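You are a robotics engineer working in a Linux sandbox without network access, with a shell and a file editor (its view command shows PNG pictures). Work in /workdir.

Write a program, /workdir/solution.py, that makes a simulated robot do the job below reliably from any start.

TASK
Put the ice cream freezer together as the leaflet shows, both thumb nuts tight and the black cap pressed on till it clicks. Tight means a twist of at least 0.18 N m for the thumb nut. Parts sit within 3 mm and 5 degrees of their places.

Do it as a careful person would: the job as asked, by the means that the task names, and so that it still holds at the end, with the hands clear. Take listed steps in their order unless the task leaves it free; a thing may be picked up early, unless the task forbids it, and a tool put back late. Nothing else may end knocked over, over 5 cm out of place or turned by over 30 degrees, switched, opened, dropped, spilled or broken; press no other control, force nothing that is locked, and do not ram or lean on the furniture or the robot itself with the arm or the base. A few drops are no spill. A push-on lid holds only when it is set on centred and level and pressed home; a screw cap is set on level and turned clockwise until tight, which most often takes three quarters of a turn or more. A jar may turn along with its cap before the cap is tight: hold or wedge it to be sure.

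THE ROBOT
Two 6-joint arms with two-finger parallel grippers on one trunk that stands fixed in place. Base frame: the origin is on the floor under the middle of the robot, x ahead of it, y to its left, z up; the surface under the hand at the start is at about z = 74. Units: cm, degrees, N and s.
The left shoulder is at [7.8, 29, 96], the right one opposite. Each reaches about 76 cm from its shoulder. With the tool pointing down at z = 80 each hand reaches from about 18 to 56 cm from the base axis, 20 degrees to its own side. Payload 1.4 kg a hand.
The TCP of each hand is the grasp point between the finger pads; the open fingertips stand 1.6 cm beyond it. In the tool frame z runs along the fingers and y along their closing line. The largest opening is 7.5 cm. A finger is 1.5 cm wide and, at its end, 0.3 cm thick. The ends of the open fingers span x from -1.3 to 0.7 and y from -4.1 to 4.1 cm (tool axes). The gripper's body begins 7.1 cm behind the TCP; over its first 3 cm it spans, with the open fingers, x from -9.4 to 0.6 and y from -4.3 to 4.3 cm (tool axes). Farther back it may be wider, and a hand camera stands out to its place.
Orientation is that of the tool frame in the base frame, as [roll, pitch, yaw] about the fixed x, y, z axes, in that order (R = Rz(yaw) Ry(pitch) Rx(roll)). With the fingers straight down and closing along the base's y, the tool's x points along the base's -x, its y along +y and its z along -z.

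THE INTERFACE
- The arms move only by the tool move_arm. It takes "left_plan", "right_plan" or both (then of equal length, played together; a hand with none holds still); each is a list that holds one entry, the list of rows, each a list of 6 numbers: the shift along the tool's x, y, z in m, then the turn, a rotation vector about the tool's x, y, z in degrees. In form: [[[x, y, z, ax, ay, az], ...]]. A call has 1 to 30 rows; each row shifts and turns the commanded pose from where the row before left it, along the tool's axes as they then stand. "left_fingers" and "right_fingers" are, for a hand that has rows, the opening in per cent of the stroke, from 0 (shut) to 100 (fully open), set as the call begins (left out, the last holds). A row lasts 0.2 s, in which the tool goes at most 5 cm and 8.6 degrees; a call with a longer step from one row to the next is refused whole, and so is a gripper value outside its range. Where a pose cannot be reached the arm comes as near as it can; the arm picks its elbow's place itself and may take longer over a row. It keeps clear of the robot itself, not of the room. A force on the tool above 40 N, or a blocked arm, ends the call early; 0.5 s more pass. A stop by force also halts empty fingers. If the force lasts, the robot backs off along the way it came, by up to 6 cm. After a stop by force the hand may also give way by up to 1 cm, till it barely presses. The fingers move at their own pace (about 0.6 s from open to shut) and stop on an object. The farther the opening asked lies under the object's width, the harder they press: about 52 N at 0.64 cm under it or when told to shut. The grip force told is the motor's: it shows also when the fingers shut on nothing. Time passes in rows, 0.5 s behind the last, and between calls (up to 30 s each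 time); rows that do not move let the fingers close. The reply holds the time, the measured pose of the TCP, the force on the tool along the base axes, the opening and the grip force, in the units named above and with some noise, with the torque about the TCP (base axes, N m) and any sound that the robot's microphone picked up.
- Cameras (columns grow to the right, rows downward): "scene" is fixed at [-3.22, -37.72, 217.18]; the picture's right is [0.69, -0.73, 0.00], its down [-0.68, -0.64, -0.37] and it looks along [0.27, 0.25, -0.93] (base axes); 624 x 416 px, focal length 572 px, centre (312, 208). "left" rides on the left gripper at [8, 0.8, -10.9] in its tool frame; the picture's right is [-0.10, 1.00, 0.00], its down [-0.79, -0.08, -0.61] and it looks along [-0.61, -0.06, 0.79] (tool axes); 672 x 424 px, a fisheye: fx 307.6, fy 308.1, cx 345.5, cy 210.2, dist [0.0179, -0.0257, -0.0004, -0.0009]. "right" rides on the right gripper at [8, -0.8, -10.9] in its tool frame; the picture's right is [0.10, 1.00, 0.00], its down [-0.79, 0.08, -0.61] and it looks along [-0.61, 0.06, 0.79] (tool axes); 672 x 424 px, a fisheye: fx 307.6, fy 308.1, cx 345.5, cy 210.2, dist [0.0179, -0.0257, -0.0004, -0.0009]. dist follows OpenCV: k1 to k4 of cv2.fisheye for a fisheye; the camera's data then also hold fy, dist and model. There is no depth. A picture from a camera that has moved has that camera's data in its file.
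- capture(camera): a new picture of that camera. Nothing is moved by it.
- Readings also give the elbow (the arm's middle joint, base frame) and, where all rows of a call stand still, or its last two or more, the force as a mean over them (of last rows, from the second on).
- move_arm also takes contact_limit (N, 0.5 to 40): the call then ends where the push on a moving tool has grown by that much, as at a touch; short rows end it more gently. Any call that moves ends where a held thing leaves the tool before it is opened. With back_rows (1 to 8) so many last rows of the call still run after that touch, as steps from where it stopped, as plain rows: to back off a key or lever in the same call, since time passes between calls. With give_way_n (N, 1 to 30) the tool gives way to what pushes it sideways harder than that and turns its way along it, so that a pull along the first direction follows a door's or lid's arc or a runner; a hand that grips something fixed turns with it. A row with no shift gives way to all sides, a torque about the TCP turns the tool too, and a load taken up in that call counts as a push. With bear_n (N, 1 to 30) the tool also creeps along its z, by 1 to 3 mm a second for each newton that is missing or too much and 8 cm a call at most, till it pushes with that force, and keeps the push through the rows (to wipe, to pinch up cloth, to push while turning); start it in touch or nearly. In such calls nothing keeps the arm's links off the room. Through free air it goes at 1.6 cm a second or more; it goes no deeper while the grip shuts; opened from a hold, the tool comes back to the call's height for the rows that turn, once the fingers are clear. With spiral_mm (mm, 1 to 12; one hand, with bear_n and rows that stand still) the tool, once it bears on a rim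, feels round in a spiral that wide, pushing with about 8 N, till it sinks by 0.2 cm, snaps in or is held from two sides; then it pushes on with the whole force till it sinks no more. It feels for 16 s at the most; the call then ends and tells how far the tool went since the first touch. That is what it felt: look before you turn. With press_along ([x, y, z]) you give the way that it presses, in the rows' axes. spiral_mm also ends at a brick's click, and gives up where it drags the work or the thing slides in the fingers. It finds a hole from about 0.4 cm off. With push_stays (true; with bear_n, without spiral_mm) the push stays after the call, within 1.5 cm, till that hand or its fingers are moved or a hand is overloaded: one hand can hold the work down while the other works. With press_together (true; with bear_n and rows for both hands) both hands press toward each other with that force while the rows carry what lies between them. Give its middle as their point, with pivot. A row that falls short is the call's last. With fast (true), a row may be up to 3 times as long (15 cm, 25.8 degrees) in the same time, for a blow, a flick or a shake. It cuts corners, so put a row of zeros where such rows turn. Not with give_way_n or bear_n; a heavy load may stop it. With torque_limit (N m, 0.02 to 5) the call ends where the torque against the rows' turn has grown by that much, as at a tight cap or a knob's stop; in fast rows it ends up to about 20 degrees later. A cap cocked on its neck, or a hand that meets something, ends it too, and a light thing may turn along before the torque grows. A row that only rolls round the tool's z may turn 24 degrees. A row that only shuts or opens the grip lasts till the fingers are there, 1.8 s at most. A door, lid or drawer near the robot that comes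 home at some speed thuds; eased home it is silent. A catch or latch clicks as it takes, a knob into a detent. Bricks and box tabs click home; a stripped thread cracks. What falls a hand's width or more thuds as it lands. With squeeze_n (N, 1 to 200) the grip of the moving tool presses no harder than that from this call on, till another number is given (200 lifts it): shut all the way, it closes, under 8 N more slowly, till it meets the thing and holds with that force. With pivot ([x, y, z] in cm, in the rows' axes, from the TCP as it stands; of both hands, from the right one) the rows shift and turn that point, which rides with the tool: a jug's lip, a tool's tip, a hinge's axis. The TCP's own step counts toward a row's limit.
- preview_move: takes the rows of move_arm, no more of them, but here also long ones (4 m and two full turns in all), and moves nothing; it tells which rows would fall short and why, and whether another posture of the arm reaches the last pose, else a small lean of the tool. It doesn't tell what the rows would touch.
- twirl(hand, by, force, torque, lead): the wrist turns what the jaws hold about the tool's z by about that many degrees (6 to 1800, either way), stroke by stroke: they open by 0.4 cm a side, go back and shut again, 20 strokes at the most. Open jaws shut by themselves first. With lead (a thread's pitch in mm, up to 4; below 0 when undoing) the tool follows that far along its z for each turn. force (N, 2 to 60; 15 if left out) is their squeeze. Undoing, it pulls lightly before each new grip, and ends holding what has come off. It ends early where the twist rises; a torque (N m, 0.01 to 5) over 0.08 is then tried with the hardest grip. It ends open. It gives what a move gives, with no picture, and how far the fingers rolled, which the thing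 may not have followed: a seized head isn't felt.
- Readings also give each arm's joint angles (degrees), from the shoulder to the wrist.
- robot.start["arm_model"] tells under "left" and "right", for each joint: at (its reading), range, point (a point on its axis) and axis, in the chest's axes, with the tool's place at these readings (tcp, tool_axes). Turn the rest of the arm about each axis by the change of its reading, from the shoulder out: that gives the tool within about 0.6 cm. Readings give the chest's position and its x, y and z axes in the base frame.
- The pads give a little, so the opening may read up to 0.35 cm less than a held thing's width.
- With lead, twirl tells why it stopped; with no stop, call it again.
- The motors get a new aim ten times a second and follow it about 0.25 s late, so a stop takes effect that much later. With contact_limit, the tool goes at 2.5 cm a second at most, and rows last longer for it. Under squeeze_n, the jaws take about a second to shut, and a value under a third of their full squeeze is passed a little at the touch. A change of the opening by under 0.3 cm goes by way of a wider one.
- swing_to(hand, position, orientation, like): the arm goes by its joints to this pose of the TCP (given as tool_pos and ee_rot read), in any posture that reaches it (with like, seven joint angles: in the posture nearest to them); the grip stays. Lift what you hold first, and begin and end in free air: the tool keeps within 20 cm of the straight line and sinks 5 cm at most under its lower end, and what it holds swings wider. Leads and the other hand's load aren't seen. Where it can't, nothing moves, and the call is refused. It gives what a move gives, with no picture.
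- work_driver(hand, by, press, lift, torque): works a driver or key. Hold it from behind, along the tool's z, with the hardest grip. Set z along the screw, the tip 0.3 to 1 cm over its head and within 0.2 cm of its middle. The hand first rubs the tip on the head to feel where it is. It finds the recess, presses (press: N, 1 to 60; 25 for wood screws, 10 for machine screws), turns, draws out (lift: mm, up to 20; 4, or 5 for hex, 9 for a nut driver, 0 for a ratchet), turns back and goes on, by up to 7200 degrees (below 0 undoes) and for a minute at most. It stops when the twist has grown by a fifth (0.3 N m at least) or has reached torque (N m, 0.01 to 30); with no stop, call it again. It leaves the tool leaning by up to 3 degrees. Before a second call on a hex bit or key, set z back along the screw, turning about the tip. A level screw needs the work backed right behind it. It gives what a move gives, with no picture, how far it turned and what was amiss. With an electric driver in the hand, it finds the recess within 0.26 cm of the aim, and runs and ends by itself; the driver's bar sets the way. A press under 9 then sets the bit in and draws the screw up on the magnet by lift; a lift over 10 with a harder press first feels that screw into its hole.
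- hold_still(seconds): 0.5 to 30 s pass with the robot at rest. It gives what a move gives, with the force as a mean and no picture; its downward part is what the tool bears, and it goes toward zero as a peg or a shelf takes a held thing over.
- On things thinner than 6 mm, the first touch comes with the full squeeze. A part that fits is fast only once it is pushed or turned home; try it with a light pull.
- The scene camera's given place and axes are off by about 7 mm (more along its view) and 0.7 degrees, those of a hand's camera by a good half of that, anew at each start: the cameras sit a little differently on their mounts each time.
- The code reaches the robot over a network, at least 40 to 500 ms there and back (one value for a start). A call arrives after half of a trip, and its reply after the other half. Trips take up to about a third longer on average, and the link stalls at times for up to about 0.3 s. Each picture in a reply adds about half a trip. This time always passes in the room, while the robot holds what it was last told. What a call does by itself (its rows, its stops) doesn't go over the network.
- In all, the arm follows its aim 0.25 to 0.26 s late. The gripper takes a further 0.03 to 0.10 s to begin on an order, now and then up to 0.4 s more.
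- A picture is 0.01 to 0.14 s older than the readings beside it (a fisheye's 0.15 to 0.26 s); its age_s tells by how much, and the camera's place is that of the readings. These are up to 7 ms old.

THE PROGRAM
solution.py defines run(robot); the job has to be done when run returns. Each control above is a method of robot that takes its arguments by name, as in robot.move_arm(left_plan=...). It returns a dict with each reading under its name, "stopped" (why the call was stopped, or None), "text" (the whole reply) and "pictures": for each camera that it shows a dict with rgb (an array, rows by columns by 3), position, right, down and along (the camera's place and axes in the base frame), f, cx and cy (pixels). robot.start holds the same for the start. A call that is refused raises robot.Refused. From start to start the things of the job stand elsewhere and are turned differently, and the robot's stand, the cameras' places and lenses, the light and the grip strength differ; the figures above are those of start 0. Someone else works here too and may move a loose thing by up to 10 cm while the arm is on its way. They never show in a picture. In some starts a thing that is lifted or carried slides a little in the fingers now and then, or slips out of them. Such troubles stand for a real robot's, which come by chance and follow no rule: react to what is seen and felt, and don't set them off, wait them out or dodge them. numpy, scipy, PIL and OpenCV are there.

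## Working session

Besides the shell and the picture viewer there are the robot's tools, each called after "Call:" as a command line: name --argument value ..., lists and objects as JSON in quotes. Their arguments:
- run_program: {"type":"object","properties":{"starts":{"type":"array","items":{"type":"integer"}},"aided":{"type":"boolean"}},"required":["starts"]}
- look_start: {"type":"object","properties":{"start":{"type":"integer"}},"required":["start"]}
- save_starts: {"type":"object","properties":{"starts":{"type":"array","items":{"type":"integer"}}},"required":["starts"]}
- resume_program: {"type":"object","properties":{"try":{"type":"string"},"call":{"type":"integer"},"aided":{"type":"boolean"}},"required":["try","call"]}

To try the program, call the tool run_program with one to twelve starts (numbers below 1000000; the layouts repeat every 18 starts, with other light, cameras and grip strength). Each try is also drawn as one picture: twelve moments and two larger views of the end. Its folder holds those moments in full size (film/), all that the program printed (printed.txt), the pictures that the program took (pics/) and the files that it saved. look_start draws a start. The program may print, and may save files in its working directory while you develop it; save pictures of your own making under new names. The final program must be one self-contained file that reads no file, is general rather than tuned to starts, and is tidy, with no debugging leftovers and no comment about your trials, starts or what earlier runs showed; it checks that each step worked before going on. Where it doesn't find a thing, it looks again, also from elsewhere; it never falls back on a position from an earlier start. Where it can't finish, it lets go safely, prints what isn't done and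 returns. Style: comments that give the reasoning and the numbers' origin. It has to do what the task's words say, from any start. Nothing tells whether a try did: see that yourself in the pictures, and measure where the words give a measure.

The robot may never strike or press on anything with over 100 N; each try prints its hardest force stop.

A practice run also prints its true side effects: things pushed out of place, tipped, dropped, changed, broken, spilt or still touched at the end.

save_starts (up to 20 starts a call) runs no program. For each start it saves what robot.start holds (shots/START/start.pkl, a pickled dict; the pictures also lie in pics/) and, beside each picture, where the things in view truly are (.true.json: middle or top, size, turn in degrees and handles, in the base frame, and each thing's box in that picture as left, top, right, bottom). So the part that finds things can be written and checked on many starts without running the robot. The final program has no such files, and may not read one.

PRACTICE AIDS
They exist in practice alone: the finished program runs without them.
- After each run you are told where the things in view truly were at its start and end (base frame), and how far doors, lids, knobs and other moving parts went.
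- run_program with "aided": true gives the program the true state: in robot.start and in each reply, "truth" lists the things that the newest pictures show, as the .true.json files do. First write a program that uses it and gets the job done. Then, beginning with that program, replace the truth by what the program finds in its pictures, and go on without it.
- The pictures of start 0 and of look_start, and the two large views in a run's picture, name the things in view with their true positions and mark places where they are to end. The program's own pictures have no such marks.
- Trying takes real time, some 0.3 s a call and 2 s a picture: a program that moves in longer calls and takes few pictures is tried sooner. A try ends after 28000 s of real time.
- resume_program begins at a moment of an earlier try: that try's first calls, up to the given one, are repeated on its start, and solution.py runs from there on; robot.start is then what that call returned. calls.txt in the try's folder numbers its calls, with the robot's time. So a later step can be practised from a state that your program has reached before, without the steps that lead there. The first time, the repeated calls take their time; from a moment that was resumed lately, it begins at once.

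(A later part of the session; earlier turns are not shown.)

```bash
cd /workdir && cat src/plan.py; sed -n 278,338p src/job.py
```

```text
# The arms refuse to bring a hand into the plate that they stand on (front, side, top) or round their
# feet (x, y, radius). Both were mapped with preview_move.
PLATE, FEET = (17.0, 44.0, 84.5), (6.0, 30.0, 6.5)
SPOTS = [(x, y, 0) for x in range(27, 56, 4) for y in range(-35, 56, 5)]  # for setting a part down, where there is table
DETOUR = 10.0  # the cost of setting a part down and taking it anew

Hold = namedtuple('Hold', 'cost arm grip tool')


@cache
def hand_dots(width):
    """Points on the hand at this opening, and the room that each should keep: errors of
    pose and of steering grow with the distance from the fingertips."""
    fingers = Mesh(*finger_pieces(width, tip=1.6))
    fine, coarse = fingers.dots(0.4), np.vstack([fingers.cloud, Mesh(PALM, *WRIST).dots(1.4)])
    dots = np.vstack([fine[fine[:, 2] > -1.5], coarse[coarse[:, 2] <= -1.5]])
    return dots, np.minimum(0.2 + 0.22 * (1.6 - dots[:, 2]), 1.6)


def distances(points, obstacles, most, floor=TABLE):
    """From each point to the table, the robot's trunk or the obstacles (mesh, pose), up to most."""
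    folded = np.c_[points[:, 0], np.abs(points[:, 1]), points[:, 2]]
    trunk = np.minimum((folded - PLATE).max(axis=1), np.hypot(*(folded[:, :2] - FEET[:2]).T) - FEET[2])
    least = np.minimum(np.minimum(points[:, 2] - floor, trunk), most)
    low, high = points.min(axis=0), points.max(axis=0)
    for mesh, T in obstacles:
        middle = apply(T, mesh.middle)
        if np.linalg.norm(np.clip(middle, low, high) - middle) < mesh.radius + most:
            local = (points - T[:3, 3]) @ T[:3, :3]
            near = np.all(np.abs(local - mesh.middle) < mesh.half + most, axis=1)
            if near.any():
                least[near] = np.minimum(least[near], mesh.tree.query(local[near], distance_upper_bound=most)[0])
    return least


def hand_room(T, width, obstacles):
    """The share, up to 1, that the hand at T keeps of the room that it should."""
    dots, margins = hand_dots(round(width, 1))
    return min(1, np.min(distances(apply(T, dots), obstacles, 1.6) / margins))


@cache
def fits_round(kind, grip):
    """Whether the slightly opened hand keeps clear of the part itself."""
    return kind.mesh.tree.query(apply(grip.tool, hand_dots(round(grip.width + 1.0, 1))[0]), distance_upper_bound=1)[0].min() > 0.17


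def strain(arm, T, lift, least=3):
    """A cost for working at each tool pose and up to lift cm above it; inf out of reach."""
    q, slack = arm.posture(T)
    slack = np.minimum(slack, arm.slack(shifted(T, Z * lift)) + 1)
    lean = np.degrees(np.arccos(np.clip(-T[..., 2, 2], -1, 1)))
    cost = (np.maximum(0, 12 - slack) / 6) ** 2 + ((q[..., 4] - 90) / 40) ** 2 + (q[..., 5] / 90) ** 2 + (np.maximum(0, 55 - q[..., 2]) / 20) ** 2
    for U in arm.failures:  # within some 4 cm and 20 degrees of where a step has failed, another hold is worth a try
        cost = cost + 3 * np.exp(-np.sum((T - U)[..., :3, :] ** 2 / [0.25, 0.25, 0.25, 16], axis=(-2, -1)))
    return np.where(slack > least, cost + (lean / 42) ** 2 + 0.5 * (T[..., 2, 0] > 0.05), np.inf)


def easiest(choices, lift, opening, obstacles, sure=1.0):
    """Of the choices (holds with many tool poses and a cost for each) the one that is easiest to reach
    with room for the hand, opened by so much; or None. sure scales the margins that it must keep."""
    costs = [(cost, hold, T) for hold in choices for cost, T in zip(hold.cost + strain(hold.arm, hold.tool, lift, 3 * sure), hold.tool) if cost < np.inf]
    best = None
    for cost, hold, T in sorted(costs, key=lambda c: c[0]):
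        if best and cost >= best.cost - 0.2:
            break
        free = 1
        for up in np.r_[0, np.arange(1.5, min(lift, 6), 2)]:
            free = min(free, hand_room(shifted(T, Z * up), hold.grip.width + opening, obstacles))
            if free <= 0.5 * sure:
                break
        cost += 20 * (1 - free) ** 2
        if free > 0.5 * sure and not (best and cost >= best.cost):
            best = Hold(cost, hold.arm, hold.grip, T)
    return best


def on_rest(kind, grip, rest, letting_go):
    """The tool poses, with their costs, at which the grip holds the part on the table in that rest. To
    be let go, a part may also be tipped a little about the closing line, or hang just over the table."""
    dots, margins = hand_dots(round(grip.width + 2, 1))
    tilts, drops = (range(-12, 13, 4) if kind.topples else [0], (0, 0.6, 1.2)) if letting_go else ([0], [0])
    tools, costs = [], []
    for T in rest @ kind.alike:
        line = (T @ grip.tool)[:3, 1]
        if abs(line[2]) < 0.26:
            ways = []
            for tilt, drop in product(tilts, drops):
                tool = shifted(kind.on_table(pose(R=rot(line * tilt)) @ T) @ grip.tool, Z * drop)
                free = min(1, np.min((dots @ tool[2, :3] + tool[2, 3] - TABLE) / margins))
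                if free > 0.55:
                    ways.append((20 * (1 - free) ** 2 + (tilt / 6) ** 2 + (line[2] / 0.13) ** 2 + 10 * drop, tool))
            for cost, tool in sorted(ways, key=lambda w: w[0])[:1]:
                tools.append(tool)
                costs.append(cost)
    return np.array(tools).reshape(-1, 4, 4), np.array(costs)


def outward(arm, point):
    return np.degrees(np.arctan2(*(point - arm.chain.base)[1::-1]))


def raised(arm, T, height, blend, load):
    """A pose that the arm reaches, up and back from T, with the lowest of the load's points (tool
    axes) at the height. blend: 0 goes straight up, 1 back along the fingers."""
    back = unit((1 - blend) * Z - blend * T[:3, 2])
    away = heading(outward(arm, T[:3, 3]))
    # Far out the hand must lean more and draw in. Near the trunk it must go out, leaning less while low and more while high.
    for extra, (lean, inward) in product(range(12), ((4, 1), (-4, -1), (4, -0.5))):
        U = shifted(turned(T, np.cross(away, Z) * extra * lean, T[:3, 3]), -away * extra * inward)
        U = shifted(U, back * max(0, height - apply(U, load)[:, 2].min()) / back[2])
        if arm.slack(U) > 4 and hand_room(U, 7.5, []) > 0.9:
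            return U
    return None


def joint_path(arm, start, poses):
    """Readings through these true poses, straight in the joints' angles, so within reach all along."""
    path = [start]
    for T in poses:
        first, last = path[-1], arm.joints_for(T)
        count = int(np.abs((last - first) / [4, 4, 4.5, 5, 5.5, 7]).max()) + 1
        path += [first + (last - first) * (i + 1) / count for i in range(count)]
    return path[1:]


class Planner:
    """Chooses arms, grips and ways. table: two corners of an area that is known to be table."""

    def __init__(self, rig):
        self.rig, self.table = rig, np.zeros((2, 2))

    def named(self, name):
        return next(p for p in self.rig.parts if p.name == name)

    def held(self, arm):
        return next((p for p in self.rig.parts if p.holder is arm), None)

    def obstacles(self, *but):
        return [(p.mesh, p.pose()) for p in self.rig.parts if p.seen and p not in but and not isinstance(p.holder, Arm)]

    def seats(self, part):
        """The poses at which the part is home, and a cost for each."""
        kind, pail = part.kind, self.named('pail').pose()
        if part.name == 'crank':  # it goes on the dasher's square; the leaflet shows it across the bridge
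            yaws = wrap(yaw_of(inv(pail) @ self.named('dasher').pose()), 90) + np.arange(0, 360, 90)
            return np.array([pail @ upright(Z * kind.seat, yaw) for yaw in yaws]), np.array([3.0, 0, 3, 0])
        return pail @ pose([part.stud, 0, kind.seat]) @ kind.alike, np.zeros(kind.turns)

    def at_seat(self, part, arm, grip, sure=1.0):
        seats, costs = self.seats(part)
        tools = seats @ grip.tool
        if part.name == 'nut':  # with the wrist wound back, for a long first stroke
            costs = costs + 1.5 + np.clip(arm.posture(tools)[0][:, 5], -90, 90) / 60
        return easiest([Hold(costs + grip.cost, arm, grip, tools)], part.kind.lift(), 1, self.obstacles(part), sure) if grip.final else None

    def holds(self, part):
        return [(arm, grip) for arm in self.rig.arms for grip in part.kind.grips if fits_round(part.kind, grip)]

    def finishes(self, part, margins=(1.0, 0.4)):
        """All holds in which the part can be set in its place, with the first of the margins that leaves any."""
        for sure in margins:
            if found := {(arm, grip): hold for arm, grip in self.holds(part) if (hold := self.at_seat(part, arm, grip, sure))}:
                break
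        return found

    def takes(self, part, sure=1.0):
        """All holds in which the part can be taken from where it is."""
        poses, others = part.pose() @ part.kind.alike, self.obstacles(part)
        lift = 4 if part.holder is None else max(4, part.kind.lift())
        return [hold for arm, grip in self.holds(part) if (hold := easiest([Hold(0, arm, grip, poses @ grip.tool)], lift, 2, others, sure))]

    def effort(self, part):
        """The least cost of taking the part and of setting it in its place, with full margins."""
        return sum(min((hold.cost for hold in holds), default=np.inf) for holds in (self.takes(part), self.finishes(part, [1.0]).values()))

    def plan(self, part, patient):
        """The hold in which to take the part, and whether it is to go straight to its place from there."""
        finishes, takes = self.finishes(part), self.takes(part) or self.takes(part, 0.4)
        cost, best = min(((h.cost + finishes[h.arm, h.grip].cost, h) for h in takes if (h.arm, h.grip) in finishes), key=lambda c: c[0], default=(np.inf, None))
        if takes and finishes and (best is None or patient and cost > DETOUR + 4):
            put = self.relay(part, [h._replace(cost=h.cost + h.grip.cost) for h in takes], finishes)
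            if put and put.cost + DETOUR < cost:
                return next(h for h in takes if (h.arm, h.grip) == (put.arm, put.grip))._replace(cost=put.cost + DETOUR), False
        if best is None:
            part.seen = False  # it is worth a new look
            raise Trouble('no hand can take the %s' % part.name)
        return best._replace(cost=cost), True

    def free_places(self, kind, rest, others):
        """Shifts and yaws that take a part in this rest to free places on the table, and the room (cm) at each."""
        yaws = np.arange(0, 360 / kind.turns if abs(rest[2, 2]) > 0.9 else 360, 22.5)
        places = np.array([upright(spot, yaw) for spot in SPOTS for yaw in yaws])
        footprint = np.unique(np.round(apply(rest, kind.mesh.cloud)[:, :2] / 1.5), axis=0) * 1.5
        points = footprint @ places[:, :2, :2].transpose(0, 2, 1) + places[:, None, :2, 3]
        inside = np.all((points > self.table[0] - 1) & (points < self.table[1] + 1), axis=(1, 2))
        # Low down are the small parts, higher up the pail's ears overhang.
        room = np.min([distances(np.insert(points.reshape(-1, 2), 2, TABLE + height, axis=1), others, 6, floor=0).reshape(len(places), -1)
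                       for height in (1, 13)], axis=(0, 2))
        return places[inside & (room > 2)], room[inside & (room > 2)]

    def relay(self, part, takes, finishes):
        """Where and how to set the part down, in one of the holds given, so that the next hold does better:
        one that reaches its place or, for a fallen part, one that turns it further upright."""
        kind, others, best = part.kind, self.obstacles(part), None
        rests = [rest for rest in kind.rests if apply(rest, kind.mesh.points)[:, 2].min() < TABLE + 0.1]
        for rest in rests:
            stage = round(tilt_of(rest) / 90)
            onward = [*finishes.values()] + [Hold(DETOUR * (stage + 0.5) + costs.min(), arm, grip, None) for arm, grip in self.holds(part) for lower in rests
                                 if round(tilt_of(lower) / 90) == stage - 1 and len(costs := on_rest(kind, grip, lower, True)[1])]
            places, room = self.free_places(kind, rest, others)
            legs = [[hold._replace(cost=hold.cost + costs, tool=tools) for hold in holds for tools, costs in [on_rest(kind, hold.grip, rest, letting_go)] if len(tools)]
                    for holds, letting_go in ((takes, True), (onward, False))]
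            if not legs[0] or not len(places):
                continue
            # Where no next hold is in sight, setting the part down is still better than holding on.
            bounds = [np.min([np.full(len(places), most), *((h.cost + strain(h.arm, places[:, None] @ h.tool, 4)).min(axis=1) for h in leg)], axis=0)
                      for leg, most in zip(legs, (np.inf, 10 * DETOUR))]
            crowding = (6 - room) / 2
            for i in np.argsort(sum(bounds) + crowding)[:40]:
                if sum(bounds)[i] + crowding[i] >= (best.cost - 0.5 if best else np.inf):
                    break
                put, take = (easiest([h._replace(tool=places[i] @ h.tool) for h in leg], 4, 2, others) for leg in legs)
                if put:
                    put = put._replace(cost=put.cost + (take.cost if take else 10 * DETOUR) + crowding[i])
                    best = put if not best or put.cost < best.cost else best
        return best

    def way_for(self, part, far):
        """A slide of the pail by so far that lets a hand get at the part and at its place, and the hold for it; or None.
        It goes sideways or toward the robot, as the leaflet stands behind."""
        pail, best = self.named('pail'), (np.inf, None)
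        here, holds = pail.local, self.takes(pail)
        loose = self.obstacles(pail, *(p for p in self.rig.parts if p.holder))
        for by in (heading(way) * far for way in range(90, 271, 30)):
            clear = all(distances(apply(shifted(here, by * t), pail.mesh.cloud), loose, 2, floor=0).min() > 1.5 for t in (0.3, 0.65, 1))
            if clear and (here[:3, 3] + by)[0] > max(35, self.table[0, 0] + 5):  # nearer than 35 the arms are cramped over it
                pail.local = shifted(here, by)
                cost = self.effort(part)
                for hold in holds if cost < np.inf else ():
                    T = shifted(hold.tool, by)
                    # Pulled or pushed in line with its middle, the pail does not turn.
                    total = cost + hold.cost + strain(hold.arm, T, 4) + 2 * abs(unit(by) @ np.cross(Z, hold.tool[:3, 1]))
                    if total < best[0] and hand_room(T, 3, loose) > 0.7:
                        best = total, (by, hold)
                pail.local = here
        return best[1]

    def load(self, arm):
        """Points (tool axes) of the hand and of what it holds."""
        part = self.held(arm)
        if part is None:
            return np.vstack([hand_dots(7.5)[0][::3], hand_dots(3.0)[0][::3]])
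        return np.vstack([hand_dots(round(arm.width, 1))[0][::2], apply(part.local, part.mesh.cloud)])

    def top(self):
        """A height that clears everything, found or not: the pail and the dasher are 16 cm tall."""
        return max([TABLE + 16] + [apply(T, mesh.points)[:, 2].max() for mesh, T in self.obstacles()]) + 2.5

    def route(self, arm, goal):
        """Readings of a way to the goal that passes over everything: (up and across, down). A hand that
        cannot go up, as from under one of the pail's ears, first steps aside."""
        dots, obstacles, start = self.load(arm), self.obstacles(), arm.pose()

        def room(T):
            return distances(apply(T, dots), obstacles, 2.0).min()

        ends, best = [(room(T), T) for T in (start, goal)], (-np.inf, None)
        sides = [T for way in range(0, 360, 45) if arm.slack(T := shifted(start, 3 * heading(way) + Z)) > 0]
        for steps in ([], sorted(sides, key=room)[-1:]):
            for height, first, last in [(self.top() + up, a, b) for up in (0, 4) for a, b in ((0.3, 0.8), (0, 0.3), (0, 0), (0.6, 0), (0.8, 1), (1, 0.4))]:
                vias = [*steps, raised(arm, [start, *steps][-1], height, first, dots), raised(arm, goal, height, last, dots)]
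                if any(T is None for T in vias):
                    continue
                across = joint_path(arm, arm.q, vias)
                down = joint_path(arm, across[-1], [goal])
                # The room asked for grows from what there is at either end to 1.8 cm.
                spare = min(room(T) - min(1.8, *(end + 0.15 * gap(T, U)[0] - 0.3 for end, U in ends)) for T in map(arm.pose_at, across + down))
                best = max(best, (spare, (across, down)), key=lambda b: b[0])
                if spare >= 0:
                    break
            if best[0] > -1.2:
                if best[0] < 0: print('   route short by', best[0])  # dev
                return best[1]
        raise Trouble('no clear way for the %s hand' % arm.side)

    def lookout(self, point, eyes=()):
        """An arm and a pose over everything from which its camera sees the point, away from these places."""
        best, obstacles = (np.inf, None, None), self.obstacles()
        for arm in (arm for arm in self.rig.arms if not self.held(arm)):
            for yaw, lean, far in [(a, b, c) for a in range(-90, 91, 30) for b in (-10, 10, 30, 45) for c in (26, 33, 40, 48)]:
                R = hand_down(outward(arm, point) + yaw, lean)
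                ray = R @ unit(np.array([-0.3, 0, 1]))  # the fingers leave the picture's upper part free
                eye = point - ray * far
                T = pose(eye - R @ arm.camera.local[:3, 3], R)
                cost = far / 8 + float(strain(arm, T, 0, 6)) + 3 * (lean > 30) + 8 * any(np.linalg.norm(eye - e) < 9 for e in eyes)
                if cost < best[0]:
                    dots = apply(T, hand_dots(7.5)[0])
                    # The leaflet stands behind the parts and is taller than they are.
                    if dots[:, 2].min() > self.top() and dots[:, 0].max() < 64 and hand_room(T, 7.5, []) == 1:
                        cost += 20 * (first_hit(ray[None], [(mesh, shifted(U, -eye)) for mesh, U in obstacles])[0] < far - 5)
                        best = min(best, (cost, arm, T), key=lambda b: b[0])
        return best[1:]
        guide = self.named(gate[0])
        point = apply(guide.pose(), [*home[:2, 3], gate[1]] if guide is self.pail else Z * gate[1])
        return pose(point + Z * up, (self.pail.pose() @ home)[:3, :3])

    def align(self, part, home, gate, aside):
        """Brings the part in line with the gate, just over it."""
        arm, play = part.holder, gate[2]
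        for attempt in range(5):
            self.watch(part, self.named(gate[0]))
            T = shifted(self.over(part, home, gate, HOVER), aside)
            off = part.pose()[:3, 3] - T[:3, 3]
            print('   gate', *gate[:2], 'off', off, rotvec(part.pose() @ inv(T)), 'F', arm.force)  # dev
            if np.hypot(*off[:2]) < play + 0.02 * attempt and off[2] < max(0.4, 3 * play) or attempt == 4:
                break
            if off[2] < -HOVER - 0.2:  # it may be beside the gate
                self.shift(arm, -Z * off[2])
            arm.glide(T @ inv(part.local), pace=1.2)
            self.check(arm)

    def descend(self, arm, T):
        """Goes down to T in short steps, and no farther once the hand stays behind. The arm is soft: a
        centimetre of command beyond a touch presses with some 5 N, and slides the hand outward."""
        drop = arm.pose()[2, 3] - T[2, 3]
        for up in np.linspace(drop, 0, int(max(0, drop) / 0.6) + 2)[1:]:
            arm.glide(shifted(T, Z * up), free=False)
            self.check(arm)
            if arm.pose()[2, 3] - T[2, 3] - up > 0.6:
                break

    def wiggle(self, part, T, reach):
        """Lets the part sink slowly past T, where it was caught, while it goes to and fro in all directions:
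        only in the first light touch does it slide freely. The crank is also rocked, to find the square."""
        arm, rock = part.holder, Z * 5 * (part.name == 'crank')
        poses = [shifted(T, heading(300 * t) * reach * np.sin(12 * np.pi * t) + Z * (0.3 - 0.9 * t)) for t in np.arange(1, 61) / 60]
        arm.glide(*(turned(U, rock * np.sin(np.radians(24 * i)), U[:3, 3]) @ inv(part.local) for i, U in enumerate(poses)), free=False)
        self.check(arm)

    def sink(self, part, home, gate, aside, depth, within):
        """Lets the part down through the gate, aiming at that depth over its seat. Tells whether it got
        within so much of the seat. Where it is caught it is wiggled, for as long as that takes it deeper."""
        arm, kind, caught = part.holder, part.kind, np.inf

        def at(height):
            return shifted(self.over(part, home, gate, height - kind.level(gate)), aside)

        def lies():
            self.watch(part)
            print('   sunk', np.array(self.misfit(part)), 'F', arm.force); truth(self.rig, part.name)  # dev
            return self.misfit(part)[:2]

        for _ in range(3):
            self.descend(arm, at(depth) @ inv(part.local))
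            beside, height = lies()
            if height < within or height > caught - 0.2 or beside > 1.0 + gate[2]:
                break
            caught = height
            self.wiggle(part, at(caught), 0.4 if caught > kind.level(kind.gates[0]) - 0.3 else 0.6)
            beside, height = lies()
            print('     wiggled from', caught, 'to', height)  # dev
            if height > max(within, caught - 0.2):
                break
```

```bash
cd /workdir; (SOL=/tmp/dev_a.py python3 dry.py 0.3 '[140]' > /tmp/v140.txt 2>&1 &); SOL=/tmp/dev_a.py python3 dry.py 0.3 '[122]' > /tmp/v122.txt 2>&1; sleep 3; grep -v '^  ' /tmp/v140.txt | cut -c1-200 | head -50; echo; grep -v '^  ' /tmp/v122.txt | cut -c1-200 | head -50; cat src/kinds.py
```

```text
PICK canister left cost 0.7 lean 24 [51.25 39.33 84.93]
FIT canister cost 0.3 lean 24
PICK dasher left cost 0.8 lean 24 [39.31  2.56 86.93]
FIT dasher cost 0.4 lean 24
PICK lid left cost 0.7 lean 24 [54.01 56.87 76.85]
FIT lid cost 0.3 lean 24
moved
PICK bridge right cost 118.3 lean 40 [ 60.29 -22.65  75.87]
SET DOWN bridge [  55.    -0.    74.    -0.    -0.  -157.5] cost 100.9 lean 40
PICK bridge right cost 113.1 lean 24 [54.6  -0.17 75.95]
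SET DOWN bridge [  55.     0.    74.     0.    -0.  -157.5] cost 100.6 lean 24
PICK bridge right cost 113.1 lean 24 [54.6  -0.17 75.95]
SET DOWN bridge [  55.     0.    74.    -0.    -0.  -157.5] cost 100.6 lean 24
PICK bridge right cost 113.1 lean 24 [54.6  -0.17 75.95]
SET DOWN bridge [  55.     0.    74.     0.     0.  -157.5] cost 100.6 lean 24
PICK bridge right cost 113.1 lean 24 [54.6  -0.17 75.95]
SET DOWN bridge [  55.     0.    74.    -0.    -0.  -157.5] cost 100.6 lean 24
PICK bridge right cost 113.1 lean 24 [54.6  -0.17 75.95]
SET DOWN bridge [  55.    -0.    74.     0.    -0.  -157.5] cost 100.6 lean 24
PICK bridge right cost 113.1 lean 24 [54.6  -0.17 75.95]
SET DOWN bridge [  55.    -0.    74.     0.    -0.  -157.5] cost 100.6 lean 24
PICK bridge right cost 113.1 lean 24 [54.6  -0.17 75.95]
SET DOWN bridge [  55.     0.    74.    -0.    -0.  -157.5] cost 100.6 lean 24
PICK bridge right cost 113.1 lean 24 [54.6  -0.17 75.95]
SET DOWN bridge [  55.     0.    74.    -0.     0.  -157.5] cost 100.6 lean 24
PICK bridge right cost 113.1 lean 24 [54.6  -0.17 75.95]
SET DOWN bridge [  55.    -0.    74.     0.    -0.  -157.5] cost 100.6 lean 24
PICK bridge right cost 113.1 lean 24 [54.6  -0.17 75.95]
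SET DOWN bridge [  55.    -0.    74.    -0.    -0.  -157.5] cost 100.6 lean 24
PICK bridge right cost 113.1 lean 24 [54.6  -0.17 75.95]
SET DOWN bridge [  55.     0.    74.     0.     0.  -157.5] cost 100.6 lean 24
PICK bridge right cost 113.1 lean 24 [54.6  -0.17 75.95]
SET DOWN bridge [  55.     0.    74.     0.     0.  -157.5] cost 100.6 lean 24
140 L14 FAIL 32s ['moved bridge(60,-22)'] [] {}

PICK canister left cost 0.6 lean 20 [48.63 46.35 84.93]
FIT canister cost 0.3 lean 20
moved
PICK dasher left cost 0.7 lean 24 [42.57 -0.1  86.93]
FIT dasher cost 0.4 lean 24
PICK lid left cost 0.7 lean 24 [54.01 56.87 76.85]
FIT lid cost 0.3 lean 24
PICK bridge right cost 112.8 lean 8 [ 53.78 -17.27  77.1 ]
SET DOWN bridge [ 47.   0.  74.   0.  -0. 180.] cost 100.4 lean 8
PICK bridge left cost 112.5 lean 16 [46.74 -0.   75.94]
SET DOWN bridge [  51.    50.    74.     0.    -0.  -157.5] cost 100.1 lean 16
PICK bridge left cost 112.3 lean 16 [50.76 49.9  75.94]
SET DOWN bridge [  51.    50.    74.     0.     0.  -157.5] cost 100.1 lean 16
PICK bridge left cost 112.3 lean 16 [50.76 49.9  75.94]
SET DOWN bridge [  51.    50.    74.     0.     0.  -157.5] cost 100.1 lean 16
PICK bridge left cost 112.3 lean 16 [50.76 49.9  75.94]
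SET DOWN bridge [  51.    50.    74.    -0.    -0.  -157.5] cost 100.1 lean 16
PICK bridge left cost 112.3 lean 16 [50.76 49.9  75.94]
SET DOWN bridge [  51.    50.    74.     0.    -0.  -157.5] cost 100.1 lean 16
PICK bridge left cost 112.3 lean 16 [50.76 49.9  75.94]
SET DOWN bridge [  51.    50.    74.     0.    -0.  -157.5] cost 100.1 lean 16
moved
PICK bridge left cost 112.1 lean 8 [50.25 40.12 75.9 ]
SET DOWN bridge [  47.    45.    74.     0.     0.  -157.5] cost 100.0 lean 8
PICK bridge left cost 112.0 lean 0 [47.09 45.04 75.82]
SET DOWN bridge [  47.    45.    74.     0.    -0.  -157.5] cost 100.0 lean 0
PICK bridge left cost 112.0 lean 0 [47.09 45.04 75.82]
SET DOWN bridge [  47.    45.    74.    -0.     0.  -157.5] cost 100.0 lean 0
PICK bridge left cost 112.0 lean 0 [47.09 45.04 75.82]
SET DOWN bridge [  47.    45.    74.    -0.    -0.  -157.5] cost 100.0 lean 0
PICK bridge left cost 112.0 lean 0 [47.09 45.04 75.82]
SET DOWN bridge [  47.    45.    74.    -0.    -0.  -157.5] cost 100.0 lean 0
PICK bridge left cost 112.0 lean 0 [47.09 45.04 75.82]
SET DOWN bridge [  47.    45.    74.     0.    -0.  -157.5] cost 100.0 lean 0
122 L14 FAIL 34s ['moved dasher(43,-0)', 'moved bridge(50,40)'] [] {}
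LEANS = range(-16, 57, 8)


class Grip:
    """A way to pinch a part. point: the middle of what the pads cover, in the part's axes; overlap: how
    far they cover it. The fingers lean from the part's axis by lean, in the way of yaw, and by cant to
    the side. final: whether the part sits surely enough in this grip to be set in its place."""

    def __init__(self, point, width, overlap, yaw, lean, cant, cost, final):
        self.point, self.width, self.final = np.array(point, float), width, final and abs(lean) <= 56
        self.cost, self.lean = cost + (cant / 5) ** 2, lean
        R = rot(heading(yaw) * cant) @ hand_down(yaw, lean)
        # A finger widens to one side, which shifts the middle of a deep overlap.
        middle = R @ [0.1 - 0.25 * overlap * np.cos(np.radians(lean)) ** 2 * (overlap > 1.5), 0, 1.6 - overlap / 2]
        # Leaning fingertips go no deeper than straight ones.
        tips = np.array([(0.655, 0, 1.6), (-0.58, 0, 1.6)]) @ R[2] - middle[2]
        back = min(0, tips.min() + overlap / 2) + max(0, tips.max() - overlap / 2)
        self.tool = pose(self.point - middle - Z * back, R)

    def moved(self, tool):
        """This grip with the tool at another pose on the part."""
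        grip = copy(self)
        grip.tool, grip.point = tool, apply(tool @ inv(self.tool), self.point)
        return grip


def grips(points, width, overlap, yaws=(0,), leans=LEANS, cants=(0,), cost=0.0, final=True):
    return [Grip(point, width, overlap, yaw, lean, cant, cost, final) for point in points for yaw in yaws for lean in leans for cant in cants]


class Kind:
    """A sort of part.

    paint: the colour that it is looked for by. turns: how many yaws of it are alike. downs: its sides,
    other than the bottom, on which it can lie. seat: its height in the pail when home. gates: what it
    meets on its way down and must be in line with, as (part, height on that, play in cm)."""

    def __init__(self, mesh, paint, turns, downs=(), grips=(), seat=0.0, gates=()):
        self.mesh, self.paint, self.turns, self.grips, self.seat, self.gates = mesh, paint, turns, grips, seat, gates
        self.alike = np.array([upright((0, 0, 0), 360 * i / turns) for i in range(turns)])
        self.rests, self.topples = [], bool(downs)
        for down in (-Z, *downs):
            axis = unit(np.cross(down, -Z)) if abs(down[2]) < 1 else Y
            self.rests.append(self.on_table(pose(R=rot(axis * np.degrees(np.arccos(-unit(down)[2]))))))

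    def level(self, gate):
        """How far over its seat the part meets the gate."""
        return KINDS[gate[0]].seat + gate[1] - self.seat

    def lift(self):
        """How far over its seat the part is clear of everything."""
        return self.level(self.gates[0]) + 1.0

    def on_table(self, T):
        """The part turned as at T, touching the table, with its middle over the origin."""
        return shifted(T, np.r_[-apply(T, self.mesh.middle)[:2], TABLE - apply(T, self.mesh.points)[:, 2].min()])

    def yaws(self, rest, step):
        """The different yaws of the part in that rest, so close that none of it moves by over step cm."""
        standing = abs(rest[2, 2]) > 0.9
        period = 360 / self.turns if standing else 360
        count = np.radians(period) * np.linalg.norm(apply(rest, self.mesh.points)[:, :2], axis=1).max() / step
        return np.linspace(0, period, 1 if standing and self.turns >= 12 else int(count) + 1, endpoint=False)


ROUND = 24
KINDS = {
    'pail': Kind(PAIL, 'green', 2, [], [
        g for a in np.arange(33.75, 150, 22.5) for g in grips([heading(a) * 7.95 + Z * 12.1], 0.9, 1.8, (a - 90, a + 90), range(-48, 49, 8), final=False)]),
    'bridge': Kind(BRIDGE, 'red', 2, [], [
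        *(g for x in (-4.5, -2.8, 0, 3.4, 4.5) for g in grips([(x, 0, 0.3)], 3.04, 1.2, cants=(0, -7, 7, -14, 14), cost=abs(x) / 4)),
        *(g for x in (-4.5, 0, 4.5) for g in grips([(x, 0, 0.55)], 3.04, 0.66, cants=(0, -7, 7), cost=2 + abs(x) / 4))],
        EAR, [('dasher', 15.8, 0.12), ('pail', STUD_TOP, 0.07)]),
    # Wider than the jaws open, so it is taken by its wall. Fallen, it can be turned by a pinch on its back.
    'canister': Kind(CANISTER, 'tin', ROUND, [X], [
        *grips([(0, -3.85, 10.2), (0, 3.85, 10.2)], 0.5, 2.0, leans=range(-56, 57, 4)),
        *(g for side in (-1, 1) for g in grips([(-1.4 * side, 0, 5.2)], 7.4, 0.4, leans=side * np.arange(58, 123, 8), cost=2, final=False))],
        FLOOR, [('pail', RIM, 0.8), ('pail', 2.4, 0.08)]),
    'lid': Kind(LID, 'tin', ROUND, [], grips([(0, 0, 1.72)], 3.2, 1.2), FLOOR + 11.2 - 0.6, [('dasher', 15.8, 0.1), ('canister', 11.2, 0.08)]),
    'dasher': Kind(DASHER, 'wood', 4, [X + Y], [
        *grips([(0, 0, 12.4)], 1.0, 2.4, (0, 15, 30, 60, 75)), *grips([(0, 0, 12.4)], 1.0, 2.4, (45,), range(-128, 129, 4))],
        FLOOR + 0.4, [('canister', 11.2, 0.1)]),
    'crank': Kind(CRANK, 'red', 1, [Y, -Y], [
        *grips([(0, 0, 0.72)], 2.2, 1.0, cants=(0, -7, 7)), *grips([(0, 0, 0.72)], 2.2, 1.0, (180,), cants=(0, -7, 7), cost=0.7),
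        *grips([(5.79, 0, 3.5)], 2.15, 1.5, (0, 30, 60, 120, 150, 180, 210, 240, 300, 330), cost=1, final=False),
        *grips([(5.79, 0, 3.5)], 2.15, 1.5, (90, 270), range(-136, 137, 4), cost=1, final=False)],
        15.25, [('dasher', 15.8, 0.08)]),
    'nut': Kind(NUT, 'brass', 12, [heading(15), Z], [
        *grips([(0, 0, 0.97)], 2.7, 1.05, (15,), range(-112, 113, 4)), *grips([(0, 0, 0.8)], 2.7, 0.85, (15,), range(116, 245, 4))],
        EAR + 0.8, [('pail', STUD_TOP, 0.06)]),
    'cap': Kind(CAP, 'black', ROUND, [X], grips([(0, 0, 0.9)], 1.9, 1.2, leans=range(-136, 137, 4)), 16.45, [('dasher', 15.8, 0.06)]),
    'rest': Kind(REST, 'wood', 2),
}
KINDS['bridge'].rests.insert(0, shifted(KINDS['bridge'].rests[0], Z * 1.2))  # on its wooden rest


class Part(Thing):
    """seen: whether its pose is known. missed: how many searches in a row have not found it. fast: whether
    it has clicked or been turned tight. home: whether its step is done."""

    def __init__(self, belief, name):
        self.kind, self.grip, self.stud, self.missed = KINDS[name], None, 0.0, 0
        self.seen = self.fast = self.home = False
        super().__init__(belief, name, self.kind.mesh)

    def middle(self):
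        return apply(self.pose(), self.mesh.middle)
```

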